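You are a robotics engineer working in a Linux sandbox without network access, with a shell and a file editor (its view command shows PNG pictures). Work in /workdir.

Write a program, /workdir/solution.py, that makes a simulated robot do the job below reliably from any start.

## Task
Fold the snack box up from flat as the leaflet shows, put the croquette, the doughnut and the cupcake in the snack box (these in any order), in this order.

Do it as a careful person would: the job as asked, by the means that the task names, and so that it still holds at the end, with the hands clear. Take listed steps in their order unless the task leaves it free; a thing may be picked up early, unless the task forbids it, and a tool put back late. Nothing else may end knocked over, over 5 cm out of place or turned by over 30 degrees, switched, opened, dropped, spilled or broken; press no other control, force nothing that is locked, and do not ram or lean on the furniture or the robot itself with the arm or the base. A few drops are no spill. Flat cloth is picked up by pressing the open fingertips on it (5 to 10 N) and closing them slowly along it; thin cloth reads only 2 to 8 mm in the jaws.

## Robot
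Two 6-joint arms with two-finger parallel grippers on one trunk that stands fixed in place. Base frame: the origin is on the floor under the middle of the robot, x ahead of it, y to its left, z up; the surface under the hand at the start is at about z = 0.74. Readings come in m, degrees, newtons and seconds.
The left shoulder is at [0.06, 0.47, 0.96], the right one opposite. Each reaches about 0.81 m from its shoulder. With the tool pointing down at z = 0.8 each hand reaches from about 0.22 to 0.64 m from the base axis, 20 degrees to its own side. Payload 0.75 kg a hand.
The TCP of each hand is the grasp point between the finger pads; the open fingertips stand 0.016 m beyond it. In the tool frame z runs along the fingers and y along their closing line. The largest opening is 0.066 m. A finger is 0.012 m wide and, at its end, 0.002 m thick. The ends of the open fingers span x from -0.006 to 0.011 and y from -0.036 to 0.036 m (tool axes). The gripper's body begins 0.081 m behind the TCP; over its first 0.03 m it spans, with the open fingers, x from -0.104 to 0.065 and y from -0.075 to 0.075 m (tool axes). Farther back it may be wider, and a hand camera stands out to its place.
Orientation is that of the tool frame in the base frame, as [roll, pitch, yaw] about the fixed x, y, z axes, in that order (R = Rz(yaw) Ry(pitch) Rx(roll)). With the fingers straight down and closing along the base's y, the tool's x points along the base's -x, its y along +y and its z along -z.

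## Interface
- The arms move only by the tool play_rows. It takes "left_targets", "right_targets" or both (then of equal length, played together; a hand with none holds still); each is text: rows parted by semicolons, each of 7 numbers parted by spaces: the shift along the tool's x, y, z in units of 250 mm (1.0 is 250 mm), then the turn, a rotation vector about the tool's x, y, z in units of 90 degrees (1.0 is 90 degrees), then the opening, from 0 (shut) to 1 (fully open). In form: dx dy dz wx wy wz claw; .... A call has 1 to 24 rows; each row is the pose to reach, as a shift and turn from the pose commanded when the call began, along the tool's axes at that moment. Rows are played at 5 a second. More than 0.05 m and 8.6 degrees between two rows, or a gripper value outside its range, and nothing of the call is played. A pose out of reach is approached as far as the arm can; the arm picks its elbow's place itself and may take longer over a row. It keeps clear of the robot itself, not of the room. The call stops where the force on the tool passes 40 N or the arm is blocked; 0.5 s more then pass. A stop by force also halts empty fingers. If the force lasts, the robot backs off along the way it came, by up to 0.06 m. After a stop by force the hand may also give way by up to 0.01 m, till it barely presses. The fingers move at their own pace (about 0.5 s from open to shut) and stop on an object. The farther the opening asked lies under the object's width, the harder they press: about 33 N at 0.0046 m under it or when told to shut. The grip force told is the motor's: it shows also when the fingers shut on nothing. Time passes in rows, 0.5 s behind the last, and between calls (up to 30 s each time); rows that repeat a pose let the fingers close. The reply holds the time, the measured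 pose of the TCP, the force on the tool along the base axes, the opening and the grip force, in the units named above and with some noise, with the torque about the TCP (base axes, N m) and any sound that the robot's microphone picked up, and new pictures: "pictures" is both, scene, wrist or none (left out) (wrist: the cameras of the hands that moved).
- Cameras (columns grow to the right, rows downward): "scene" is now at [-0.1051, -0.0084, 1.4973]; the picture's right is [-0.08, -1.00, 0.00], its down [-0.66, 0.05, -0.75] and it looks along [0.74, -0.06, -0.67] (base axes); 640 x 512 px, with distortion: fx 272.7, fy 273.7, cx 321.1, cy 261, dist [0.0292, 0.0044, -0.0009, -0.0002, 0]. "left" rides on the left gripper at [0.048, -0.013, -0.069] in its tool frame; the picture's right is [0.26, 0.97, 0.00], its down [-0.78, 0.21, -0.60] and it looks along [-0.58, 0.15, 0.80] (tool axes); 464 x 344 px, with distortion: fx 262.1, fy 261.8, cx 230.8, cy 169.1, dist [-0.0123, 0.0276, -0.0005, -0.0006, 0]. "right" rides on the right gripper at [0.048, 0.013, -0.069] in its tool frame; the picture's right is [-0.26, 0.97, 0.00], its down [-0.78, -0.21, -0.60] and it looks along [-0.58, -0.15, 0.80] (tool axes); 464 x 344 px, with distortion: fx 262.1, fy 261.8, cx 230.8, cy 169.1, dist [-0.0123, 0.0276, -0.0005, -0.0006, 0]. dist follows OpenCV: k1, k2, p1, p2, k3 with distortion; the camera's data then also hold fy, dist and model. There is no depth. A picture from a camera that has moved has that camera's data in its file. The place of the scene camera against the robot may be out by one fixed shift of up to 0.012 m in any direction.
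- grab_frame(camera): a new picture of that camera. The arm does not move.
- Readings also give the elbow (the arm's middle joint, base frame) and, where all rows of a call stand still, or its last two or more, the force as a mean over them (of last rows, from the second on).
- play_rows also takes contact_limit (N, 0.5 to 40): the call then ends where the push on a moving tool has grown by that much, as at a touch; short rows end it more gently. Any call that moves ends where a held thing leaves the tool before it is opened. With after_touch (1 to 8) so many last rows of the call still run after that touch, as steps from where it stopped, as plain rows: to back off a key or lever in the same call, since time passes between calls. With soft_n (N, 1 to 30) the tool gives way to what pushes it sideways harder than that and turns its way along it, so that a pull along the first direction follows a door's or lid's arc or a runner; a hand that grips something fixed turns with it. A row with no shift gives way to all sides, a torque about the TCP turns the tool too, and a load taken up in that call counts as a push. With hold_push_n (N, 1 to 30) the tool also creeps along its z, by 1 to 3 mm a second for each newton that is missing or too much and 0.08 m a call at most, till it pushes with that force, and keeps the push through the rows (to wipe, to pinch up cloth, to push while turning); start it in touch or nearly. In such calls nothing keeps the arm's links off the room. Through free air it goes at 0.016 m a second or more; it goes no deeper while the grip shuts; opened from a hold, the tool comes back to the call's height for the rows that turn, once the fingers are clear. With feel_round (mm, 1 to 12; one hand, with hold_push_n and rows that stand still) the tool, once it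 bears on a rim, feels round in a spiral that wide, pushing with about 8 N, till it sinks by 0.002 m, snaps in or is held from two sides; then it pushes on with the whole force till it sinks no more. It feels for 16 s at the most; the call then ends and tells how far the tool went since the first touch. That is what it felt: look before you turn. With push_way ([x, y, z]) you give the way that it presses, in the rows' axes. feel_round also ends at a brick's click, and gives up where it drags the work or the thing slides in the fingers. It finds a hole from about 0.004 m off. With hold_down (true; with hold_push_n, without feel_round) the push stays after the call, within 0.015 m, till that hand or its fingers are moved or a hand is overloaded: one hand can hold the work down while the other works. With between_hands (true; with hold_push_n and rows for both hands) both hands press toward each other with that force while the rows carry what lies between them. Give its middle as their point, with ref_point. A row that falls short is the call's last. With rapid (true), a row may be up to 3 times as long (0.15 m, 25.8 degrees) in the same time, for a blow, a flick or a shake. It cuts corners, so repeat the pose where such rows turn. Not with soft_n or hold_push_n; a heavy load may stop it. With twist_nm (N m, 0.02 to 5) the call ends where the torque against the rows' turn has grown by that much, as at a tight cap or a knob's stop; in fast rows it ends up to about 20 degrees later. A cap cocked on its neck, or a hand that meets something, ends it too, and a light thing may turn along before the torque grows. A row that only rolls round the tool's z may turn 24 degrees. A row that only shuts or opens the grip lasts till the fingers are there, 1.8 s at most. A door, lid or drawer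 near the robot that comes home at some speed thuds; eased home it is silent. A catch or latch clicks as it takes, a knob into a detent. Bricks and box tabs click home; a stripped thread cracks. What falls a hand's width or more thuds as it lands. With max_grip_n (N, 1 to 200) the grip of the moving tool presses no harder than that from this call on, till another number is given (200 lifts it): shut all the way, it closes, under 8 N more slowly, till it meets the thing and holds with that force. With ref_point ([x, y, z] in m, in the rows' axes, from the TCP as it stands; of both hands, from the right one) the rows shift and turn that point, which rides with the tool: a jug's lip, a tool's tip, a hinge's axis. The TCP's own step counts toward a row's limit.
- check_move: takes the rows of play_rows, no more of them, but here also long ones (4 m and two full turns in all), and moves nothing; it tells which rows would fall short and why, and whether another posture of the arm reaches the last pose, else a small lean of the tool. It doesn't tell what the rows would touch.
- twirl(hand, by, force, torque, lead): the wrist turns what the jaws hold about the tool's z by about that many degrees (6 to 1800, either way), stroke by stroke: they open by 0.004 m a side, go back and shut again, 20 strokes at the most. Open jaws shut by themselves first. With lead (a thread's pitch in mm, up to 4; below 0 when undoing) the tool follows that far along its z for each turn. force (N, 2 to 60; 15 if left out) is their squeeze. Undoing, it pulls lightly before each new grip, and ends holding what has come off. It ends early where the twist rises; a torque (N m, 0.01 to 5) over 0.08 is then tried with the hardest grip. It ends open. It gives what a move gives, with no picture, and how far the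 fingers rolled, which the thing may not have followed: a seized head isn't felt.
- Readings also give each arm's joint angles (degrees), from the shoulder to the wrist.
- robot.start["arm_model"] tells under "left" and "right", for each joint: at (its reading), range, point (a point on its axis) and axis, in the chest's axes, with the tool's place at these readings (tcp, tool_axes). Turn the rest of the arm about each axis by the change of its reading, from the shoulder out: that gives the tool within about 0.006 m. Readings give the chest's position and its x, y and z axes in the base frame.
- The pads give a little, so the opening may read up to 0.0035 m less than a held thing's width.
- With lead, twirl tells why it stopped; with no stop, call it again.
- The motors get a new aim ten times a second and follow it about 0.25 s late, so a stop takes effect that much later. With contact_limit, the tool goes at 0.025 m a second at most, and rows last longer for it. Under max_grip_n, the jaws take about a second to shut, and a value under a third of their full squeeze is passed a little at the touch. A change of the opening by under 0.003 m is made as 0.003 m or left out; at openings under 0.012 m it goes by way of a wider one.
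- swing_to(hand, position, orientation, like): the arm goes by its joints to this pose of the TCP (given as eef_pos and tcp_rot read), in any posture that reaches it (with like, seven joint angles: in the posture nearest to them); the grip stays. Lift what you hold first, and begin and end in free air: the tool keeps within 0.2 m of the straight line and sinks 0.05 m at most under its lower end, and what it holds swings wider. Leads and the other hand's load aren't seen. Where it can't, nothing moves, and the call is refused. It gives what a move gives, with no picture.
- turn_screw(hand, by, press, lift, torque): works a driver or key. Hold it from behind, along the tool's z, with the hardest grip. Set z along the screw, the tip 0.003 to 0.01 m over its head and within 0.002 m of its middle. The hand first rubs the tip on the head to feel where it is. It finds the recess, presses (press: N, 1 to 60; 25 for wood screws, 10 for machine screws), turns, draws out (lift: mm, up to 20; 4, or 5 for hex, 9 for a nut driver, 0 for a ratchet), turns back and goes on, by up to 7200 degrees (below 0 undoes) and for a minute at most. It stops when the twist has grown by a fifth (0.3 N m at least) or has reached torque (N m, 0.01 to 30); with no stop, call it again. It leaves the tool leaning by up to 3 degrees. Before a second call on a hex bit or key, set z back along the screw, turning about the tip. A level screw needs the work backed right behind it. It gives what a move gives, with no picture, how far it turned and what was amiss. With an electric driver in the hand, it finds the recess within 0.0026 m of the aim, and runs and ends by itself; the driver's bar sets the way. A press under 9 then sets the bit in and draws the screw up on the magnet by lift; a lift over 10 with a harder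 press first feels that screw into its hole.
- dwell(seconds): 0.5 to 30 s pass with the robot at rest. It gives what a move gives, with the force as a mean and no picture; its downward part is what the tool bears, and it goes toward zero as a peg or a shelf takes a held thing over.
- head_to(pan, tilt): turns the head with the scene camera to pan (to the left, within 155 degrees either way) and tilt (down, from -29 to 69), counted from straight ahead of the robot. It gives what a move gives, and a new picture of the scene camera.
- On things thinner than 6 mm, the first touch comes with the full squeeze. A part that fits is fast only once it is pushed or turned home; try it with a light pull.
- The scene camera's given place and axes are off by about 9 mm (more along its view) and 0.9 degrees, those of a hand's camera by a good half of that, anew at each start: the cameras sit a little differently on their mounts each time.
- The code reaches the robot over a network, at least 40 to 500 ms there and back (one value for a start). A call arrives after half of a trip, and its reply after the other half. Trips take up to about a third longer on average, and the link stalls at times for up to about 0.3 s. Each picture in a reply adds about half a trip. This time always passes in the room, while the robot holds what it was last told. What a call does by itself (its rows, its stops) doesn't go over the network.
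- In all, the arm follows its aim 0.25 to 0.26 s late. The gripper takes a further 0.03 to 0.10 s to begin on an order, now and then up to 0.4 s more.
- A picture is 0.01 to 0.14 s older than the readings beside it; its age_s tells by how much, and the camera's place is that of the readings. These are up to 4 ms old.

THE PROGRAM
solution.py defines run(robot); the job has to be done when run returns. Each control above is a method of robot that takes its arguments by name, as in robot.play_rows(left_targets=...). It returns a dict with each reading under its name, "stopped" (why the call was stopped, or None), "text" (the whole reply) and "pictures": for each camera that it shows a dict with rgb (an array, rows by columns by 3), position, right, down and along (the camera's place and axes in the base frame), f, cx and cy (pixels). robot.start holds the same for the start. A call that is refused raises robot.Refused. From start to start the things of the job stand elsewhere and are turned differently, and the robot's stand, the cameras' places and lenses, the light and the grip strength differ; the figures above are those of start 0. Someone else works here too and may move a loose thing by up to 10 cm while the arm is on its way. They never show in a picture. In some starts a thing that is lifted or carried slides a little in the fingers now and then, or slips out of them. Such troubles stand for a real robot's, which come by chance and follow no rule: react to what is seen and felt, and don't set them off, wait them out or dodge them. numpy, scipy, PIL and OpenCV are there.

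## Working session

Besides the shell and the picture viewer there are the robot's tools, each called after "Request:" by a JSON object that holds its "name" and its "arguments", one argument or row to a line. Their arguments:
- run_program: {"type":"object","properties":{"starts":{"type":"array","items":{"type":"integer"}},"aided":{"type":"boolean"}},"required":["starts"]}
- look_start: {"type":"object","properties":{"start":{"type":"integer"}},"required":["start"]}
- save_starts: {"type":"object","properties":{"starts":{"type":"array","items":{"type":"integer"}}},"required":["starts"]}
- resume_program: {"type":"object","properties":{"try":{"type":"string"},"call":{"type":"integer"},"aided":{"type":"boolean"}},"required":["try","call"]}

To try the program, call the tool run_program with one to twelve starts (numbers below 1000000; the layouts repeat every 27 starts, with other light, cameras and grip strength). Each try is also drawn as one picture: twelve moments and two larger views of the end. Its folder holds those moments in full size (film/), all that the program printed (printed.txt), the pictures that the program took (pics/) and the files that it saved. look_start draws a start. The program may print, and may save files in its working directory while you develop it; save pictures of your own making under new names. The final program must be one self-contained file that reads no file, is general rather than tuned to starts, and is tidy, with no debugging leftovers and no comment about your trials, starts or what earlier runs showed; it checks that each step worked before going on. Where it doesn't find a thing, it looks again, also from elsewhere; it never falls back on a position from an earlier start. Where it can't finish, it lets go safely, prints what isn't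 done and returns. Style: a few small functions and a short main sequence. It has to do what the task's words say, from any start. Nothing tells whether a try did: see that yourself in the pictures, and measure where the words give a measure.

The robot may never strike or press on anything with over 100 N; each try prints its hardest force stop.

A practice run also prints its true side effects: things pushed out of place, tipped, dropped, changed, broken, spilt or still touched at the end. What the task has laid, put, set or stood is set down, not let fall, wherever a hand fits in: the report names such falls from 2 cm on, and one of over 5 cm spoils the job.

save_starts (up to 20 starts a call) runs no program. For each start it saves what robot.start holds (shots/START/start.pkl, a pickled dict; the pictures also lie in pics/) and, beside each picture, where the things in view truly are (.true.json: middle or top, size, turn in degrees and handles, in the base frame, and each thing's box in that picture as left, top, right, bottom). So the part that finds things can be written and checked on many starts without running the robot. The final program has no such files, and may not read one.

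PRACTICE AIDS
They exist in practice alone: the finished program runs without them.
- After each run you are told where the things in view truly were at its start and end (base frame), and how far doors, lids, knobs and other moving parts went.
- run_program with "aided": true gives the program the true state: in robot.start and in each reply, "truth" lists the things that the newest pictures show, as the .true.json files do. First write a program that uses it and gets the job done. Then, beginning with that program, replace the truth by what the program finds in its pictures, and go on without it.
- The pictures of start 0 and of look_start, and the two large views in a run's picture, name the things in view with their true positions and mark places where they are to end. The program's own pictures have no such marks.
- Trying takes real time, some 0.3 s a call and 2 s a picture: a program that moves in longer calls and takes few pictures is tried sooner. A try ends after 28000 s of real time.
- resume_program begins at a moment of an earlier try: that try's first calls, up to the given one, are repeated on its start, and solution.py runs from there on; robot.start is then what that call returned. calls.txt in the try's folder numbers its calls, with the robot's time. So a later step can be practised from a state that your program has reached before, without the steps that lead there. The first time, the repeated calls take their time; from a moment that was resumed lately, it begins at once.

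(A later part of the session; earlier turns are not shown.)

Request:
{"name": "run_program", "arguments": {
  "starts": [1034,1035,1036,1037,1038,1039,1040,1041,1042,1043]
}}

```text
start 1034: the program ran to its end; ended at 931 s after 602 calls; force stops 0; side effects: none; picture: runs/093_start1034/film.png
truly, at the start (base frame, m): snack box middle [0.378, 0.18, 0.741], turned -109.0 degrees; croquette middle [0.311, -0.274, 0.759], turned 96.0 degrees; snack box inside top [0.382, 0.179, 0.743], turned -109.0 degrees; doughnut middle [0.396, -0.265, 0.756], turned 96.0 degrees; cupcake middle [0.483, -0.255, 0.763], turned 96.0 degrees; snack box right outer wall middle [0.338, 0.065, 0.741], turned to 0.0 degrees (shut 90.0, open 0.0); snack box front wall middle [0.293, 0.21, 0.741], turned to 0.0 degrees (shut 90.0, open 0.0); snack box right front ear middle [0.253, 0.092, 0.741], turned to 0.0 degrees (shut 90.0, open 0.0); snack box right wall top middle [0.329, 0.039, 0.741], turned to 0.0 degrees (shut 90.0, open 0.0); snack box right inner wall middle [0.321, 0.013, 0.741], turned to 0.0 degrees (shut 90.0, open 0.0); snack box back wall middle [0.464, 0.151, 0.741], turned to 0.0 degrees (shut 90.0, open 0.0); snack box right back ear middle [0.422, 0.034, 0.741], turned to 0.0 degrees (shut 90.0, open 0.0); snack box left outer wall middle [0.418, 0.296, 0.741], turned to 0.0 degrees (shut 90.0, open 0.0); snack box left front ear middle [0.335, 0.327, 0.741], turned to 0.0 degrees (shut 90.0, open 0.0); snack box left wall top middle [0.427, 0.322, 0.741], turned to 0.0 degrees (shut 90.0, open 0.0); snack box left back ear middle [0.503, 0.268, 0.741], turned to 0.0 degrees (shut 90.0, open 0.0)
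truly, at the end (base frame, m): snack box middle [0.366, 0.048, 0.741], turned -177.0 degrees; croquette middle [0.364, 0.039, 0.758], turned 93.0 degrees; snack box inside top [0.367, 0.044, 0.743], turned -177.0 degrees; doughnut middle [0.31, 0.045, 0.755], turned 71.0 degrees; cupcake middle [0.42, 0.056, 0.762], turned 79.0 degrees; cake tray middle [0.396, -0.265, 0.746], turned 96.0 degrees; snack box front wall middle [0.363, 0.115, 0.766], turned to 89.5 degrees (shut 90.0, open 0.0); snack box left front ear middle [0.459, 0.091, 0.765], turned to 89.6 degrees (shut 90.0, open 0.0); snack box right wall top middle [0.271, 0.043, 0.79], turned to 81.4 degrees (shut 90.0, open 0.0); snack box left wall top middle [0.461, 0.054, 0.79], turned to 88.3 degrees (shut 90.0, open 0.0); snack box right inner wall middle [0.275, 0.043, 0.767], turned to 97.7 degrees (shut 90.0, open 0.0); snack box right outer wall middle [0.268, 0.043, 0.766], turned to 89.5 degrees (shut 90.0, open 0.0); snack box left inner wall middle [0.458, 0.053, 0.766], turned to 90.9 degrees (shut 90.0, open 0.0); snack box left outer wall middle [0.465, 0.054, 0.766], turned to 89.4 degrees (shut 90.0, open 0.0); snack box back wall middle [0.37, -0.018, 0.766], turned to 90.3 degrees (shut 90.0, open 0.0)
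truly, parts that move: snack box right outer wall turns from 90 (shut) to 0 (open) degrees: 0 at the start, 0 to 90.8 on the way, 89.5 at the end; snack box front wall turns from 90 (shut) to 0 (open) degrees: 0 at the start, 0 to 142.1 on the way, 89.5 at the end; snack box right front ear turns from 90 (shut) to 0 (open) degrees: 0 at the start, -11.8 to 136.9 on the way, 89.6 at the end; snack box right wall top turns from 90 (shut) to 0 (open) degrees: 0 at the start, -0.1 to 98.4 on the way, 81.4 at the end; snack box right inner wall turns from 90 (shut) to 0 (open) degrees: 0 at the start, 0 to 105.4 on the way, 97.7 at the end; snack box back wall turns from 90 (shut) to 0 (open) degrees: 0 at the start, 0 to 128.7 on the way, 90.3 at the end; snack box right back ear turns from 90 (shut) to 0 (open) degrees: 0 at the start, 0 to 138.9 on the way, 89.6 at the end; snack box left outer wall turns from 90 (shut) to 0 (open) degrees: 0 at the start, 0 to 90.6 on the way, 89.4 at the end
The box is folded and the food is in it.

start 1035: the program ran to its end; ended at 953 s after 614 calls; force stops 0; side effects: none; picture: runs/093_start1035/film.png
truly, at the start (base frame, m): snack box middle [0.413, 0.252, 0.741], turned 72.0 degrees; croquette middle [0.596, -0.232, 0.759], turned -74.0 degrees; snack box inside top [0.409, 0.253, 0.743], turned 72.0 degrees; doughnut middle [0.514, -0.255, 0.756], turned -74.0 degrees; cupcake middle [0.429, -0.279, 0.763], turned -74.0 degrees; snack box left wall top middle [0.366, 0.109, 0.741], turned to 0.0 degrees (shut 90.0, open 0.0); snack box left inner wall middle [0.358, 0.084, 0.741], turned to 0.0 degrees (shut 90.0, open 0.0); snack box left outer wall middle [0.375, 0.135, 0.741], turned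 to 0.0 degrees (shut 90.0, open 0.0); snack box left back ear middle [0.289, 0.161, 0.741], turned to 0.0 degrees (shut 90.0, open 0.0); snack box left front ear middle [0.459, 0.106, 0.741], turned to 0.0 degrees (shut 90.0, open 0.0); snack box back wall middle [0.326, 0.28, 0.741], turned to 0.0 degrees (shut 90.0, open 0.0); snack box front wall middle [0.499, 0.224, 0.741], turned to 0.0 degrees (shut 90.0, open 0.0); cake tray middle [0.514, -0.255, 0.746], turned -74.0 degrees; snack box right outer wall middle [0.451, 0.368, 0.741], turned to 0.0 degrees (shut 90.0, open 0.0); snack box right back ear middle [0.366, 0.397, 0.741], turned to 0.0 degrees (shut 90.0, open 0.0); snack box right front ear middle [0.536, 0.342, 0.741], turned to 0.0 degrees (shut 90.0, open 0.0)
truly, at the end (base frame, m): snack box middle [0.391, 0.028, 0.741], turned 0.0 degrees; croquette middle [0.39, 0.017, 0.758], turned -89.0 degrees; snack box inside top [0.391, 0.032, 0.743], turned 0.0 degrees; doughnut middle [0.447, 0.02, 0.755], turned -106.0 degrees; cupcake middle [0.338, 0.033, 0.762], turned -101.0 degrees; cake tray middle [0.514, -0.255, 0.746], turned -74.0 degrees; snack box back wall middle [0.391, 0.094, 0.766], turned to 89.5 degrees (shut 90.0, open 0.0); snack box left wall top middle [0.296, 0.028, 0.789], turned to 91.9 degrees (shut 90.0, open 0.0); snack box front wall middle [0.391, -0.039, 0.766], turned to 89.7 degrees (shut 90.0, open 0.0); snack box left inner wall middle [0.3, 0.028, 0.766], turned to 87.2 degrees (shut 90.0, open 0.0); snack box right back ear middle [0.486, 0.065, 0.765], turned to 89.6 degrees (shut 90.0, open 0.0); snack box left outer wall middle [0.293, 0.028, 0.766], turned to 89.4 degrees (shut 90.0, open 0.0); snack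 box right wall top middle [0.486, 0.027, 0.79], turned to 87.4 degrees (shut 90.0, open 0.0); snack box right inner wall middle [0.483, 0.027, 0.766], turned to 91.8 degrees (shut 90.0, open 0.0); snack box right outer wall middle [0.49, 0.027, 0.766], turned to 89.4 degrees (shut 90.0, open 0.0)
truly, parts that move: snack box left wall top turns from 90 (shut) to 0 (open) degrees: 0 at the start, -0.1 to 99.9 on the way, 91.9 at the end; snack box left inner wall turns from 90 (shut) to 0 (open) degrees: 0 at the start, 0 to 109.9 on the way, 87.2 at the end; snack box left outer wall turns from 90 (shut) to 0 (open) degrees: 0 at the start, 0 to 90.7 on the way, 89.4 at the end; snack box left back ear turns from 90 (shut) to 0 (open) degrees: 0 at the start, -16.9 to 136.4 on the way, 89.5 at the end; snack box left front ear turns from 90 (shut) to 0 (open) degrees: 0 at the start, 0 to 137.2 on the way, 89.6 at the end; snack box back wall turns from 90 (shut) to 0 (open) degrees: 0 at the start, 0 to 144.1 on the way, 89.5 at the end; snack box front wall turns from 90 (shut) to 0 (open) degrees: 0 at the start, 0 to 127.5 on the way, 89.7 at the end; snack box right outer wall turns from 90 (shut) to 0 (open) degrees: 0 at the start, 0 to 90.6 on the way, 89.4 at the end
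The box is folded and the food is in it.

start 1036: the program ran to its end; ended at 895 s after 529 calls; force stops 0; side effects: none; picture: runs/093_start1036/film.png
truly, at the start (base frame, m): snack box middle [0.435, 0.247, 0.741], turned -80.0 degrees; croquette middle [0.476, -0.111, 0.759], turned -66.0 degrees; snack box inside top [0.439, 0.247, 0.743], turned -80.0 degrees; doughnut middle [0.398, -0.145, 0.756], turned -66.0 degrees; cupcake middle [0.318, -0.181, 0.763], turned -66.0 degrees; snack box front wall middle [0.346, 0.231, 0.741], turned to 0.0 degrees (shut 90.0, open 0.0); snack box right front ear middle [0.368, 0.109, 0.741], turned to 0.0 degrees (shut 90.0, open 0.0); snack box right outer wall middle [0.456, 0.126, 0.741], turned to 0.0 degrees (shut 90.0, open 0.0); cake tray middle [0.398, -0.145, 0.746], turned -66.0 degrees; snack box right wall top middle [0.461, 0.099, 0.741], turned to 0.0 degrees (shut 90.0, open 0.0); snack box right inner wall middle [0.465, 0.072, 0.741], turned to 0.0 degrees (shut 90.0, open 0.0); snack box left front ear middle [0.326, 0.354, 0.741], turned to 0.0 degrees (shut 90.0, open 0.0); snack box back wall middle [0.525, 0.262, 0.741], turned to 0.0 degrees (shut 90.0, open 0.0); snack box left outer wall middle [0.415, 0.367, 0.741], turned to 0.0 degrees (shut 90.0, open 0.0); snack box right back ear middle [0.545, 0.139, 0.741], turned to 0.0 degrees (shut 90.0, open 0.0); snack box left wall top middle [0.41, 0.394, 0.741], turned to 0.0 degrees (shut 90.0, open 0.0)
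truly, at the end (base frame, m): snack box middle [0.456, 0.103, 0.741], turned -96.0 degrees; croquette middle [0.475, -0.127, 0.759], turned -60.0 degrees; snack box inside top [0.46, 0.102, 0.743], turned -96.0 degrees; doughnut middle [0.401, -0.154, 0.756], turned -68.0 degrees; cupcake middle [0.32, -0.186, 0.763], turned -68.0 degrees; snack box left inner wall middle [0.472, 0.263, 0.768], turned to 0.2 degrees (shut 90.0, open 0.0); snack box left front ear middle [0.428, 0.208, 0.765], turned to 76.8 degrees (shut 90.0, open 0.0); snack box left wall top middle [0.471, 0.25, 0.745], turned to 58.8 degrees (shut 90.0, open 0.0); snack box left outer wall middle [0.468, 0.224, 0.742], turned to 0.6 degrees (shut 90.0, open 0.0); snack box left back ear middle [0.505, 0.203, 0.764], turned to 70.3 degrees (shut 90.0, open 0.0); cake tray middle [0.402, -0.154, 0.746], turned -68.0 degrees; snack box front wall middle [0.389, 0.109, 0.766], turned to 89.2 degrees (shut 90.0, open 0.0); snack box back wall middle [0.521, 0.096, 0.766], turned to 91.6 degrees (shut 90.0, open 0.0); snack box leaflet middle [0.708, 0.235, 0.873], turned -92.0 degrees; snack box right wall top middle [0.446, 0.008, 0.79], turned to 86.2 degrees (shut 90.0, open 0.0); snack box right inner wall middle [0.446, 0.012, 0.766], turned to 93.0 degrees (shut 90.0, open 0.0)
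truly, parts that move: snack box front wall turns from 90 (shut) to 0 (open) degrees: 0 at the start, 0 to 144.5 on the way, 89.2 at the end; snack box right front ear turns from 90 (shut) to 0 (open) degrees: 0 at the start, -17.8 to 138.9 on the way, 89.5 at the end; snack box right outer wall turns from 90 (shut) to 0 (open) degrees: 0 at the start, -1.3 to 90.7 on the way, 89.4 at the end; snack box right wall top turns from 90 (shut) to 0 (open) degrees: 0 at the start, -0.1 to 99.3 on the way, 86.2 at the end; snack box right inner wall turns from 90 (shut) to 0 (open) degrees: 0 at the start, 0 to 105.8 on the way, 93 at the end; snack box left front ear turns from 90 (shut) to 0 (open) degrees: 0 at the start, -17.8 to 132.3 on the way, 76.8 at the end; snack box back wall turns from 90 (shut) to 0 (open) degrees: 0 at the start, 0 to 128.8 on the way, 91.6 at the end; snack box left outer wall turns from 90 (shut) to 0 (open) degrees: 0 at the start, -0.2 to 11 on the way, 0.6 at the end
Stopped: an end wall does not come up
Not done: the box is not folded; the croquette is not in the box; the cupcake is not in the box; the doughnut is not in the box

start 1037: the program ran to its end; ended at 1211 s after 660 calls; force stops 0; side effects: none; picture: runs/093_start1037/film.png
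truly, at the start (base frame, m): snack box middle [0.377, 0.148, 0.741], turned -56.0 degrees; croquette middle [0.54, -0.245, 0.759], turned -63.0 degrees; snack box inside top [0.38, 0.15, 0.743], turned -56.0 degrees; doughnut middle [0.464, -0.283, 0.756], turned -63.0 degrees; cupcake middle [0.385, -0.323, 0.763], turned -63.0 degrees; cake tray middle [0.464, -0.283, 0.746], turned -63.0 degrees; snack box right front ear middle [0.372, -0.005, 0.741], turned to 0.0 degrees (shut 90.0, open 0.0); snack box front wall middle [0.302, 0.097, 0.741], turned to 0.0 degrees (shut 90.0, open 0.0); snack box right inner wall middle [0.476, 0.001, 0.741], turned to 0.0 degrees (shut 90.0, open 0.0); snack box right wall top middle [0.461, 0.023, 0.741], turned to 0.0 degrees (shut 90.0, open 0.0); snack box left front ear middle [0.234, 0.201, 0.741], turned to 0.0 degrees (shut 90.0, open 0.0); snack box right outer wall middle [0.446, 0.046, 0.741], turned to 0.0 degrees (shut 90.0, open 0.0); snack box left outer wall middle [0.309, 0.249, 0.741], turned to 0.0 degrees (shut 90.0, open 0.0); snack box left wall top middle [0.294, 0.272, 0.741], turned to 0.0 degrees (shut 90.0, open 0.0); snack box back wall middle [0.452, 0.198, 0.741], turned to 0.0 degrees (shut 90.0, open 0.0); snack box left inner wall middle [0.279, 0.294, 0.741], turned to 0.0 degrees (shut 90.0, open 0.0)
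truly, at the end (base frame, m): snack box middle [0.376, 0.057, 0.741], turned -179.0 degrees; croquette middle [0.372, 0.049, 0.758], turned 89.0 degrees; snack box inside top [0.376, 0.053, 0.743], turned -179.0 degrees; doughnut middle [0.427, 0.065, 0.755], turned -90.0 degrees; cupcake middle [0.318, 0.053, 0.762], turned -88.0 degrees; cake tray middle [0.464, -0.283, 0.746], turned -63.0 degrees; snack box front wall middle [0.375, 0.124, 0.766], turned to 89.5 degrees (shut 90.0, open 0.0); snack box right wall top middle [0.281, 0.056, 0.79], turned to 81.7 degrees (shut 90.0, open 0.0); snack box left front ear middle [0.471, 0.096, 0.765], turned to 89.6 degrees (shut 90.0, open 0.0); snack box right inner wall middle [0.285, 0.056, 0.767], turned to 97.4 degrees (shut 90.0, open 0.0); snack box right outer wall middle [0.278, 0.056, 0.766], turned to 89.5 degrees (shut 90.0, open 0.0); snack box left wall top middle [0.471, 0.058, 0.79], turned to 90.5 degrees (shut 90.0, open 0.0); snack box left inner wall middle [0.468, 0.058, 0.766], turned to 88.6 degrees (shut 90.0, open 0.0); snack box left outer wall middle [0.475, 0.058, 0.766], turned to 89.4 degrees (shut 90.0, open 0.0); snack box back wall middle [0.377, -0.009, 0.766], turned to 90.2 degrees (shut 90.0, open 0.0)
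truly, parts that move: snack box right front ear turns from 90 (shut) to 0 (open) degrees: 0 at the start, -6.7 to 137.8 on the way, 89.6 at the end; snack box front wall turns from 90 (shut) to 0 (open) degrees: 0 at the start, 0 to 139.4 on the way, 89.5 at the end; snack box right inner wall turns from 90 (shut) to 0 (open) degrees: 0 at the start, -0.1 to 108.6 on the way, 97.4 at the end; snack box right wall top turns from 90 (shut) to 0 (open) degrees: 0 at the start, -0.1 to 99 on the way, 81.7 at the end; snack box left front ear turns from 90 (shut) to 0 (open) degrees: 0 at the start, -6.7 to 138.5 on the way, 89.6 at the end; snack box right outer wall turns from 90 (shut) to 0 (open) degrees: 0 at the start, 0 to 91.1 on the way, 89.5 at the end; snack box left outer wall turns from 90 (shut) to 0 (open) degrees: 0 at the start, 0 to 90.6 on the way, 89.4 at the end; snack box left wall top turns from 90 (shut) to 0 (open) degrees: 0 at the start, -0.1 to 99.7 on the way, 90.5 at the end
The box is folded and the food is in it.

start 1038: the program ran to its end; ended at 1042 s after 632 calls; force stops 0; side effects: none; picture: runs/093_start1038/film.png
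truly, at the start (base frame, m): snack box middle [0.386, 0.219, 0.741], turned 126.0 degrees; croquette middle [0.472, -0.147, 0.759], turned 43.0 degrees; snack box inside top [0.383, 0.217, 0.743], turned 126.0 degrees; doughnut middle [0.53, -0.209, 0.756], turned 43.0 degrees; cupcake middle [0.59, -0.274, 0.763], turned 43.0 degrees; snack box back wall middle [0.313, 0.166, 0.741], turned to 0.0 degrees (shut 90.0, open 0.0); snack box right back ear middle [0.241, 0.267, 0.741], turned to 0.0 degrees (shut 90.0, open 0.0); snack box left back ear middle [0.388, 0.066, 0.741], turned to 0.0 degrees (shut 90.0, open 0.0); snack box right outer wall middle [0.314, 0.318, 0.741], turned to 0.0 degrees (shut 90.0, open 0.0); cake tray middle [0.53, -0.209, 0.746], turned 43.0 degrees; snack box left outer wall middle [0.459, 0.121, 0.741], turned to 0.0 degrees (shut 90.0, open 0.0); snack box right wall top middle [0.298, 0.34, 0.741], turned to 0.0 degrees (shut 90.0, open 0.0); snack box front wall middle [0.459, 0.273, 0.741], turned to 0.0 degrees (shut 90.0, open 0.0); snack box left wall top middle [0.475, 0.099, 0.741], turned to 0.0 degrees (shut 90.0, open 0.0); snack box right inner wall middle [0.282, 0.362, 0.741], turned to 0.0 degrees (shut 90.0, open 0.0); snack box left inner wall middle [0.491, 0.077, 0.741], turned to 0.0 degrees (shut 90.0, open 0.0)
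truly, at the end (base frame, m): snack box middle [0.381, 0.04, 0.741], turned 1.0 degrees; croquette middle [0.378, 0.029, 0.758], turned 91.0 degrees; snack box inside top [0.381, 0.044, 0.743], turned 1.0 degrees; doughnut middle [0.325, 0.038, 0.755], turned 13.0 degrees; cupcake middle [0.435, 0.046, 0.762], turned 25.0 degrees; snack box back wall middle [0.38, 0.106, 0.766], turned to 89.5 degrees (shut 90.0, open 0.0); cake tray middle [0.53, -0.209, 0.746], turned 43.0 degrees; snack box left wall top middle [0.286, 0.038, 0.79], turned to 86.4 degrees (shut 90.0, open 0.0); snack box right back ear middle [0.475, 0.079, 0.765], turned to 89.6 degrees (shut 90.0, open 0.0); snack box left inner wall middle [0.29, 0.038, 0.766], turned to 92.7 degrees (shut 90.0, open 0.0); snack box left outer wall middle [0.282, 0.038, 0.766], turned to 89.4 degrees (shut 90.0, open 0.0); snack box right wall top middle [0.476, 0.041, 0.79], turned to 81.5 degrees (shut 90.0, open 0.0); snack box front wall middle [0.382, -0.027, 0.766], turned to 90.4 degrees (shut 90.0, open 0.0); snack box right inner wall middle [0.472, 0.041, 0.767], turned to 97.5 degrees (shut 90.0, open 0.0); snack box right outer wall middle [0.479, 0.041, 0.766], turned to 89.5 degrees (shut 90.0, open 0.0); snack box leaflet middle [0.714, 0.247, 0.873], turned -99.0 degrees
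truly, parts that move: snack box back wall turns from 90 (shut) to 0 (open) degrees: 0 at the start, 0 to 142.9 on the way, 89.5 at the end; snack box right back ear turns from 90 (shut) to 0 (open) degrees: 0 at the start, -13.5 to 139.8 on the way, 89.6 at the end; snack box left back ear turns from 90 (shut) to 0 (open) degrees: 0 at the start, -13.5 to 135.2 on the way, 89.5 at the end; snack box right outer wall turns from 90 (shut) to 0 (open) degrees: 0 at the start, 0 to 90.6 on the way, 89.5 at the end; snack box left outer wall turns from 90 (shut) to 0 (open) degrees: 0 at the start, 0 to 90.9 on the way, 89.4 at the end; snack box right wall top turns from 90 (shut) to 0 (open) degrees: 0 at the start, 0 to 99.9 on the way, 81.5 at the end; snack box front wall turns from 90 (shut) to 0 (open) degrees: 0 at the start, 0 to 129.1 on the way, 90.4 at the end; snack box left wall top turns from 90 (shut) to 0 (open) degrees: 0 at the start, -0.1 to 99.3 on the way, 86.4 at the end
The box is folded and the food is in it.

start 1039: the program ran to its end; ended at 1210 s after 650 calls; force stops 0; side effects: none; picture: runs/093_start1039/film.png
truly, at the start (base frame, m): snack box middle [0.371, 0.14, 0.741], turned 82.0 degrees; croquette middle [0.382, -0.226, 0.759], turned -24.0 degrees; snack box inside top [0.367, 0.14, 0.743], turned 82.0 degrees; doughnut middle [0.348, -0.304, 0.756], turned -24.0 degrees; cupcake middle [0.313, -0.385, 0.763], turned -24.0 degrees; cake tray middle [0.348, -0.304, 0.746], turned -24.0 degrees; snack box left back ear middle [0.265, 0.03, 0.741], turned to 0.0 degrees (shut 90.0, open 0.0); snack box left outer wall middle [0.354, 0.018, 0.741], turned to 0.0 degrees (shut 90.0, open 0.0);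 snack box left wall top middle [0.35, -0.009, 0.741], turned to 0.0 degrees (shut 90.0, open 0.0); snack box left inner wall middle [0.346, -0.035, 0.741], turned to 0.0 degrees (shut 90.0, open 0.0); snack box back wall middle [0.282, 0.153, 0.741], turned to 0.0 degrees (shut 90.0, open 0.0); snack box left front ear middle [0.442, 0.004, 0.741], turned to 0.0 degrees (shut 90.0, open 0.0); snack box front wall middle [0.461, 0.127, 0.741], turned to 0.0 degrees (shut 90.0, open 0.0); snack box right back ear middle [0.301, 0.276, 0.741], turned to 0.0 degrees (shut 90.0, open 0.0); snack box right outer wall middle [0.389, 0.261, 0.741], turned to 0.0 degrees (shut 90.0, open 0.0); snack box right wall top middle [0.393, 0.288, 0.741], turned to 0.0 degrees (shut 90.0, open 0.0)
truly, at the end (base frame, m): snack box middle [0.376, 0.053, 0.741], turned 1.0 degrees; croquette middle [0.368, 0.047, 0.758], turned 93.0 degrees; snack box inside top [0.376, 0.057, 0.743], turned 1.0 degrees; doughnut middle [0.42, 0.057, 0.755], turned -53.0 degrees; cupcake middle [0.312, 0.053, 0.762], turned -41.0 degrees; cake tray middle [0.348, -0.304, 0.746], turned -24.0 degrees; snack box back wall middle [0.375, 0.12, 0.766], turned to 89.5 degrees (shut 90.0, open 0.0); snack box left wall top middle [0.281, 0.051, 0.789], turned to 91.6 degrees (shut 90.0, open 0.0); snack box right back ear middle [0.471, 0.093, 0.765], turned to 89.6 degrees (shut 90.0, open 0.0); snack box left inner wall middle [0.285, 0.051, 0.766], turned to 87.6 degrees (shut 90.0, open 0.0); snack box left outer wall middle [0.278, 0.051, 0.766], turned to 89.4 degrees (shut 90.0, open 0.0); snack box right wall top middle [0.472, 0.055, 0.79], turned to 88.3 degrees (shut 90.0, open 0.0); snack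 box right inner wall middle [0.468, 0.055, 0.766], turned to 90.9 degrees (shut 90.0, open 0.0); snack box right outer wall middle [0.475, 0.055, 0.766], turned to 89.4 degrees (shut 90.0, open 0.0); snack box front wall middle [0.378, -0.013, 0.766], turned to 90.2 degrees (shut 90.0, open 0.0)
truly, parts that move: snack box left back ear turns from 90 (shut) to 0 (open) degrees: 0 at the start, -18.6 to 142.1 on the way, 89.6 at the end; snack box left outer wall turns from 90 (shut) to 0 (open) degrees: 0 at the start, 0 to 90.7 on the way, 89.4 at the end; snack box left wall top turns from 90 (shut) to 0 (open) degrees: 0 at the start, -0.1 to 99.6 on the way, 91.6 at the end; snack box left inner wall turns from 90 (shut) to 0 (open) degrees: 0 at the start, 0 to 108.7 on the way, 87.6 at the end; snack box back wall turns from 90 (shut) to 0 (open) degrees: 0 at the start, 0 to 144.8 on the way, 89.5 at the end; snack box left front ear turns from 90 (shut) to 0 (open) degrees: 0 at the start, 0 to 135.5 on the way, 89.6 at the end; snack box front wall turns from 90 (shut) to 0 (open) degrees: 0 at the start, 0 to 126.1 on the way, 90.2 at the end; snack box right back ear turns from 90 (shut) to 0 (open) degrees: 0 at the start, -18.6 to 137.6 on the way, 89.6 at the end
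The box is folded and the food is in it.

start 1040: the program ran to its end; ended at 928 s after 594 calls; force stops 0; side effects: none; picture: runs/093_start1040/film.png
truly, at the start (base frame, m): snack box middle [0.412, 0.004, 0.741], turned -131.0 degrees; croquette middle [0.527, -0.312, 0.759], turned -81.0 degrees; snack box inside top [0.415, 0.001, 0.743], turned -131.0 degrees; doughnut middle [0.443, -0.325, 0.756], turned -81.0 degrees; cupcake middle [0.356, -0.339, 0.763], turned -81.0 degrees; snack box front wall middle [0.344, 0.063, 0.741], turned to 0.0 degrees (shut 90.0, open 0.0); snack box right front ear middle [0.263, -0.031, 0.741], turned to 0.0 degrees (shut 90.0, open 0.0); snack box right outer wall middle [0.331, -0.088, 0.741], turned to 0.0 degrees (shut 90.0, open 0.0); cake tray middle [0.443, -0.325, 0.746], turned -81.0 degrees; snack box right wall top middle [0.313, -0.109, 0.741], turned to 0.0 degrees (shut 90.0, open 0.0); snack box back wall middle [0.48, -0.056, 0.741], turned to 0.0 degrees (shut 90.0, open 0.0); snack box left front ear middle [0.427, 0.156, 0.741], turned to 0.0 degrees (shut 90.0, open 0.0); snack box left outer wall middle [0.493, 0.095, 0.741], turned to 0.0 degrees (shut 90.0, open 0.0); snack box right inner wall middle [0.295, -0.129, 0.741], turned to 0.0 degrees (shut 90.0, open 0.0); snack box right back ear middle [0.397, -0.149, 0.741], turned to 0.0 degrees (shut 90.0, open 0.0); snack box left wall top middle [0.511, 0.116, 0.741], turned to 0.0 degrees (shut 90.0, open 0.0)
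truly, at the end (base frame, m): snack box middle [0.391, 0.027, 0.741], turned 178.0 degrees; croquette middle [0.391, 0.029, 0.758], turned -92.0 degrees; snack box inside top [0.391, 0.023, 0.743], turned 178.0 degrees; doughnut middle [0.338, 0.029, 0.755], turned -101.0 degrees; cupcake middle [0.45, 0.03, 0.762], turned -102.0 degrees; cake tray middle [0.443, -0.325, 0.746], turned -81.0 degrees; snack box front wall middle [0.393, 0.094, 0.766], turned to 89.5 degrees (shut 90.0, open 0.0); snack box right wall top middle [0.296, 0.03, 0.79], turned to 89.4 degrees (shut 90.0, open 0.0); snack box back wall middle [0.389, -0.039, 0.766], turned to 90.6 degrees (shut 90.0, open 0.0); snack box right inner wall middle [0.3, 0.03, 0.766], turned to 89.7 degrees (shut 90.0, open 0.0); snack box right outer wall middle [0.292, 0.03, 0.766], turned to 89.4 degrees (shut 90.0, open 0.0); snack box left front ear middle [0.487, 0.062, 0.765], turned to 89.6 degrees (shut 90.0, open 0.0); snack box left wall top middle [0.486, 0.025, 0.79], turned to 80.9 degrees (shut 90.0, open 0.0); snack box left inner wall middle [0.482, 0.025, 0.767], turned to 98.1 degrees (shut 90.0, open 0.0); snack box left outer wall middle [0.489, 0.025, 0.766], turned to 89.5 degrees (shut 90.0, open 0.0)
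truly, parts that move: snack box front wall turns from 90 (shut) to 0 (open) degrees: 0 at the start, 0 to 145.1 on the way, 89.5 at the end; snack box right front ear turns from 90 (shut) to 0 (open) degrees: 0 at the start, -19.5 to 135.6 on the way, 89.5 at the end; snack box right outer wall turns from 90 (shut) to 0 (open) degrees: 0 at the start, 0 to 91.2 on the way, 89.4 at the end; snack box right wall top turns from 90 (shut) to 0 (open) degrees: 0 at the start, -0.1 to 99.8 on the way, 89.4 at the end; snack box back wall turns from 90 (shut) to 0 (open) degrees: 0 at the start, 0 to 127.1 on the way, 90.6 at the end; snack box left front ear turns from 90 (shut) to 0 (open) degrees: 0 at the start, -19.5 to 137.2 on the way, 89.6 at the end; snack box left outer wall turns from 90 (shut) to 0 (open) degrees: 0 at the start, 0 to 90.6 on the way, 89.5 at the end; snack box right inner wall turns from 90 (shut) to 0 (open) degrees: 0 at the start, 0 to 100.6 on the way, 89.7 at the end
The box is folded and the food is in it.

start 1041: the program ran to its end; ended at 1077 s after 613 calls; force stops 0; side effects: none; picture: runs/093_start1041/film.png
truly, at the start (base frame, m): snack box middle [0.344, 0.155, 0.741], turned -142.0 degrees; croquette middle [0.388, -0.213, 0.759], turned 69.0 degrees; snack box inside top [0.347, 0.151, 0.743], turned -142.0 degrees; doughnut middle [0.467, -0.243, 0.756], turned 69.0 degrees; cupcake middle [0.549, -0.274, 0.763], turned 69.0 degrees; snack box back wall middle [0.4, 0.083, 0.741], turned to 0.0 degrees (shut 90.0, open 0.0); snack box right back ear middle [0.301, 0.008, 0.741], turned to 0.0 degrees (shut 90.0, open 0.0); snack box right outer wall middle [0.248, 0.079, 0.741], turned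 to 0.0 degrees (shut 90.0, open 0.0); snack box right wall top middle [0.226, 0.063, 0.741], turned to 0.0 degrees (shut 90.0, open 0.0); snack box right inner wall middle [0.205, 0.046, 0.741], turned to 0.0 degrees (shut 90.0, open 0.0); snack box front wall middle [0.289, 0.226, 0.741], turned to 0.0 degrees (shut 90.0, open 0.0); cake tray middle [0.467, -0.243, 0.746], turned 69.0 degrees; snack box left back ear middle [0.497, 0.16, 0.741], turned to 0.0 degrees (shut 90.0, open 0.0); snack box left outer wall middle [0.441, 0.23, 0.741], turned to 0.0 degrees (shut 90.0, open 0.0); snack box left wall top middle [0.463, 0.247, 0.741], turned to 0.0 degrees (shut 90.0, open 0.0); snack box left front ear middle [0.388, 0.301, 0.741], turned to 0.0 degrees (shut 90.0, open 0.0)
truly, at the end (base frame, m): snack box middle [0.392, 0.034, 0.741], turned 179.0 degrees; croquette middle [0.387, 0.033, 0.758], turned 87.0 degrees; snack box inside top [0.392, 0.03, 0.743], turned 179.0 degrees; doughnut middle [0.338, 0.034, 0.755], turned 38.0 degrees; cupcake middle [0.448, 0.039, 0.762], turned 47.0 degrees; cake tray middle [0.467, -0.243, 0.746], turned 69.0 degrees; snack box front wall middle [0.394, 0.1, 0.766], turned to 89.5 degrees (shut 90.0, open 0.0); snack box right wall top middle [0.297, 0.036, 0.79], turned to 89.0 degrees (shut 90.0, open 0.0); snack box right inner wall middle [0.301, 0.035, 0.766], turned to 90.2 degrees (shut 90.0, open 0.0); snack box right outer wall middle [0.294, 0.036, 0.766], turned to 89.4 degrees (shut 90.0, open 0.0); snack box back wall middle [0.391, -0.033, 0.766], turned to 90.3 degrees (shut 90.0, open 0.0); snack box left front ear middle [0.488, 0.069, 0.765], turned to 89.6 degrees (shut 90.0, open 0.0); snack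 box left wall top middle [0.487, 0.032, 0.79], turned to 87.5 degrees (shut 90.0, open 0.0); snack box leaflet middle [0.687, 0.185, 0.873], turned -107.0 degrees; snack box left inner wall middle [0.484, 0.032, 0.766], turned to 91.6 degrees (shut 90.0, open 0.0); snack box left outer wall middle [0.491, 0.031, 0.766], turned to 89.4 degrees (shut 90.0, open 0.0)
truly, parts that move: snack box back wall turns from 90 (shut) to 0 (open) degrees: 0 at the start, 0 to 128.7 on the way, 90.3 at the end; snack box right back ear turns from 90 (shut) to 0 (open) degrees: 0 at the start, 0 to 142.1 on the way, 89.6 at the end; snack box right outer wall turns from 90 (shut) to 0 (open) degrees: 0 at the start, 0 to 91.4 on the way, 89.4 at the end; snack box right wall top turns from 90 (shut) to 0 (open) degrees: 0 at the start, 0 to 99.5 on the way, 89 at the end; snack box right inner wall turns from 90 (shut) to 0 (open) degrees: 0 at the start, 0 to 106.2 on the way, 90.2 at the end; snack box front wall turns from 90 (shut) to 0 (open) degrees: 0 at the start, 0 to 144.5 on the way, 89.5 at the end; snack box left back ear turns from 90 (shut) to 0 (open) degrees: 0 at the start, -0.6 to 145 on the way, 89.6 at the end; snack box left outer wall turns from 90 (shut) to 0 (open) degrees: 0 at the start, 0 to 90.6 on the way, 89.4 at the end
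The box is folded and the food is in it.

start 1042: the program ran to its end; ended at 999 s after 645 calls; force stops 1, the hardest at 40 N; side effects: none; picture: runs/093_start1042/film.png
truly, at the start (base frame, m): snack box middle [0.371, 0.199, 0.741], turned 84.0 degrees; croquette middle [0.377, -0.23, 0.759], turned 78.0 degrees; snack box inside top [0.367, 0.199, 0.743], turned 84.0 degrees; doughnut middle [0.46, -0.247, 0.756], turned 78.0 degrees; cupcake middle [0.546, -0.265, 0.763], turned 78.0 degrees; cake tray middle [0.46, -0.247, 0.746], turned 78.0 degrees; snack box front wall middle [0.461, 0.188, 0.741], turned to 0.0 degrees (shut 90.0, open 0.0); snack box left outer wall middle [0.357, 0.077, 0.741], turned to 0.0 degrees (shut 90.0, open 0.0); snack box back wall middle [0.281, 0.209, 0.741], turned to 0.0 degrees (shut 90.0, open 0.0); snack box left wall top middle [0.354, 0.05, 0.741], turned to 0.0 degrees (shut 90.0, open 0.0); snack box left front ear middle [0.446, 0.065, 0.741], turned to 0.0 degrees (shut 90.0, open 0.0); snack box left back ear middle [0.268, 0.085, 0.741], turned to 0.0 degrees (shut 90.0, open 0.0); snack box right outer wall middle [0.385, 0.32, 0.741], turned to 0.0 degrees (shut 90.0, open 0.0); snack box left inner wall middle [0.351, 0.023, 0.741], turned to 0.0 degrees (shut 90.0, open 0.0); snack box right front ear middle [0.474, 0.312, 0.741], turned to 0.0 degrees (shut 90.0, open 0.0); snack box right wall top middle [0.388, 0.348, 0.741], turned to 0.0 degrees (shut 90.0, open 0.0)
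truly, at the end (base frame, m): snack box middle [0.388, 0.019, 0.741], turned 0.0 degrees; croquette middle [0.386, 0.018, 0.758], turned 87.0 degrees; snack box inside top [0.388, 0.023, 0.743], turned 0.0 degrees; doughnut middle [0.335, 0.019, 0.755], turned 52.0 degrees; cupcake middle [0.449, 0.023, 0.762], turned 56.0 degrees; cake tray middle [0.46, -0.248, 0.746], turned 78.0 degrees; snack box back wall middle [0.388, 0.086, 0.766], turned to 89.5 degrees (shut 90.0, open 0.0); snack box front wall middle [0.388, -0.047, 0.766], turned to 90.5 degrees (shut 90.0, open 0.0); snack box left wall top middle [0.292, 0.019, 0.79], turned to 89.2 degrees (shut 90.0, open 0.0); snack box right back ear middle [0.483, 0.057, 0.765], turned to 89.6 degrees (shut 90.0, open 0.0); snack box left inner wall middle [0.296, 0.019, 0.766], turned to 89.9 degrees (shut 90.0, open 0.0); snack box left outer wall middle [0.289, 0.019, 0.766], turned to 89.4 degrees (shut 90.0, open 0.0); snack box right wall top middle [0.483, 0.019, 0.79], turned to 81.6 degrees (shut 90.0, open 0.0); snack box right inner wall middle [0.479, 0.019, 0.767], turned to 97.5 degrees (shut 90.0, open 0.0)
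truly, parts that move: snack box front wall turns from 90 (shut) to 0 (open) degrees: 0 at the start, 0 to 128.5 on the way, 90.5 at the end; snack box left outer wall turns from 90 (shut) to 0 (open) degrees: 0 at the start, 0 to 91.1 on the way, 89.4 at the end; snack box back wall turns from 90 (shut) to 0 (open) degrees: 0 at the start, 0 to 137.3 on the way, 89.5 at the end; snack box left wall top turns from 90 (shut) to 0 (open) degrees: 0 at the start, -0.1 to 98.2 on the way, 89.2 at the end; snack box left front ear turns from 90 (shut) to 0 (open) degrees: 0 at the start, 0 to 139.3 on the way, 89.6 at the end; snack box left back ear turns from 90 (shut) to 0 (open) degrees: 0 at the start, -5.9 to 132.9 on the way, 89.5 at the end; snack box right outer wall turns from 90 (shut) to 0 (open) degrees: 0 at the start, 0 to 90.6 on the way, 89.5 at the end; snack box left inner wall turns from 90 (shut) to 0 (open) degrees: 0 at the start, 0 to 109.1 on the way, 89.9 at the end
The box is folded and the food is in it.

start 1043: the program ran to its end; ended at 933 s after 626 calls; force stops 0; side effects: none; picture: runs/093_start1043/film.png
truly, at the start (base frame, m): snack box middle [0.484, 0.116, 0.741], turned -87.0 degrees; croquette middle [0.368, -0.198, 0.759], turned 84.0 degrees; snack box inside top [0.488, 0.116, 0.743], turned -87.0 degrees; doughnut middle [0.452, -0.208, 0.756], turned 84.0 degrees; cupcake middle [0.54, -0.218, 0.763], turned 84.0 degrees; cake tray middle [0.452, -0.208, 0.746], turned 84.0 degrees; snack box front wall middle [0.393, 0.111, 0.741], turned to 0.0 degrees (shut 90.0, open 0.0); snack box right front ear middle [0.402, -0.013, 0.741], turned to 0.0 degrees (shut 90.0, open 0.0); snack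 box right inner wall middle [0.494, -0.06, 0.741], turned to 0.0 degrees (shut 90.0, open 0.0); snack box left front ear middle [0.388, 0.235, 0.741], turned to 0.0 degrees (shut 90.0, open 0.0); snack box right wall top middle [0.492, -0.034, 0.741], turned to 0.0 degrees (shut 90.0, open 0.0); snack box right outer wall middle [0.491, -0.006, 0.741], turned to 0.0 degrees (shut 90.0, open 0.0); snack box left outer wall middle [0.477, 0.238, 0.741], turned to 0.0 degrees (shut 90.0, open 0.0); snack box left wall top middle [0.476, 0.266, 0.741], turned to 0.0 degrees (shut 90.0, open 0.0); snack box back wall middle [0.575, 0.121, 0.741], turned to 0.0 degrees (shut 90.0, open 0.0); snack box left inner wall middle [0.475, 0.293, 0.741], turned to 0.0 degrees (shut 90.0, open 0.0)
truly, at the end (base frame, m): snack box middle [0.404, 0.023, 0.741], turned 178.0 degrees; croquette middle [0.402, 0.02, 0.758], turned 88.0 degrees; snack box inside top [0.404, 0.019, 0.743], turned 178.0 degrees; doughnut middle [0.458, 0.022, 0.755], turned 47.0 degrees; cupcake middle [0.345, 0.021, 0.762], turned 53.0 degrees; cake tray middle [0.452, -0.208, 0.746], turned 84.0 degrees; snack box front wall middle [0.406, 0.09, 0.766], turned to 89.5 degrees (shut 90.0, open 0.0); snack box right wall top middle [0.309, 0.026, 0.79], turned to 82.4 degrees (shut 90.0, open 0.0); snack box back wall middle [0.403, -0.043, 0.766], turned to 90.0 degrees (shut 90.0, open 0.0); snack box right inner wall middle [0.313, 0.026, 0.767], turned to 96.6 degrees (shut 90.0, open 0.0); snack box right outer wall middle [0.306, 0.026, 0.766], turned to 89.4 degrees (shut 90.0, open 0.0); snack box left front ear middle [0.501, 0.058, 0.765], turned to 89.6 degrees (shut 90.0, open 0.0); snack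 box left wall top middle [0.5, 0.021, 0.789], turned to 91.9 degrees (shut 90.0, open 0.0)
truly, parts that move: snack box front wall turns from 90 (shut) to 0 (open) degrees: 0 at the start, 0 to 145.8 on the way, 89.5 at the end; snack box right front ear turns from 90 (shut) to 0 (open) degrees: 0 at the start, -21.2 to 138.4 on the way, 89.6 at the end; snack box right inner wall turns from 90 (shut) to 0 (open) degrees: 0 at the start, 0 to 100.3 on the way, 96.6 at the end; snack box left front ear turns from 90 (shut) to 0 (open) degrees: 0 at the start, -21.2 to 134.1 on the way, 89.6 at the end; snack box right wall top turns from 90 (shut) to 0 (open) degrees: 0 at the start, 0 to 99.6 on the way, 82.4 at the end; snack box right outer wall turns from 90 (shut) to 0 (open) degrees: 0 at the start, -0.1 to 90.8 on the way, 89.4 at the end; snack box left outer wall turns from 90 (shut) to 0 (open) degrees: 0 at the start, -1.5 to 90.6 on the way, 89.4 at the end; snack box left wall top turns from 90 (shut) to 0 (open) degrees: 0 at the start, -0.1 to 99.8 on the way, 91.9 at the end
The box is folded and the food is in it.
```

```bash
cd /workdir; ls runs/093_start1036/pics | tail -32 | grep png | tr '\n' ' '; wc -l runs/093_start1036/calls.txt; grep -n dwell runs/093_start1036/calls.txt | tail -12 | tr '\n' ';'
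```

```text
397_right.png 397_scene.png 414_left.png 414_scene.png 439_left.png 439_scene.png 461_left.png 461_scene.png 488_left.png 488_scene.png 514_left.png 514_scene.png 544_left.png 544_scene.png 570_left.png 570_scene.png 529 runs/093_start1036/calls.txt
149:149 264.5 s dwell;166:166 296.1 s dwell;191:191 343.6 s dwell;236:236 417.0 s dwell;260:260 456.2 s dwell;288:288 499.5 s dwell;396:396 666.5 s dwell;417:417 706.7 s dwell;443:443 745.8 s dwell;468:468 788.2 s dwell;497:497 834.2 s dwell;523:523 875.7 s dwell;
```

View /workdir/runs/093_start1036/film.png

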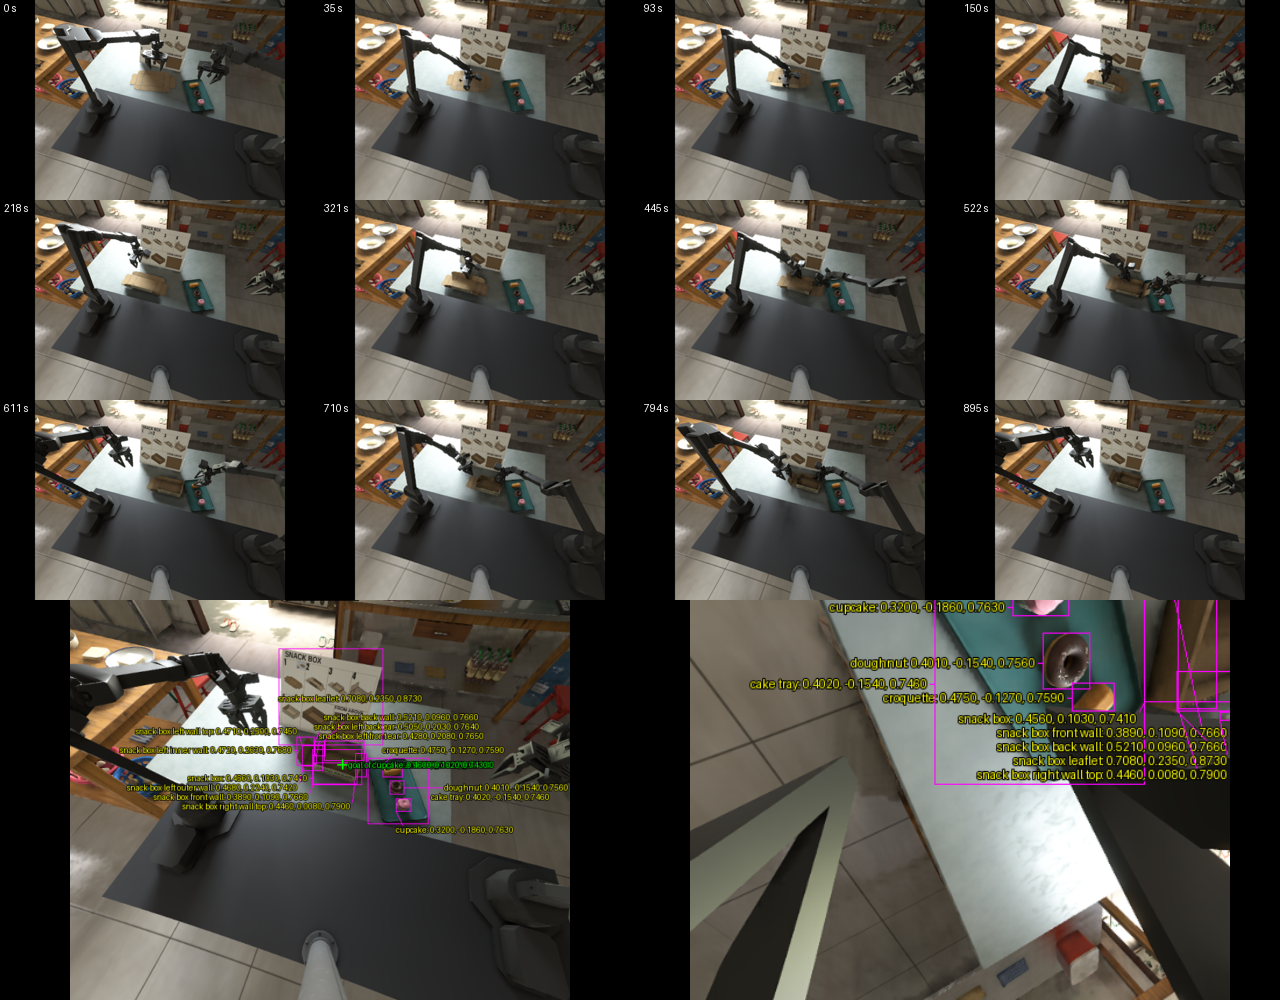

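```bash
cd /workdir && python3 - <<'E'
from PIL import Image
d='runs/093_start1036/pics/'
n=['397_right','414_left','439_left','461_left','488_left','514_left']
im=Image.new('RGB',(464*3,344*2))
for i,k in enumerate(n): im.paste(Image.open(d+k+'.png').convert('RGB'),(464*(i%3),344*(i//3)))
im.save('/tmp/m.png')
E
sed -n '366,400p' runs/093_start1036/calls.txt | awk '{printf "%s:%s%s ",$1,$2,($4=="play_rows"?"":$4)}'
```

```text
366:620.1 367:622.4 368:623.2 369:624.2 370:625.0 371:625.9 372:628.2 373:630.5 374:632.6 375:633.5 376:637.5 377:638.4 378:639.3 379:640.7 380:641.7 381:642.6 382:643.5 383:644.8 384:646.3 385:647.5 386:648.8 387:650.1 388:651.3 389:652.6 390:654.1 391:655.5 392:656.8 393:658.4 394:659.6 395:660.9 396:666.5dwell 397:669.8 398:671.1 399:671.9 400:680.0 
```

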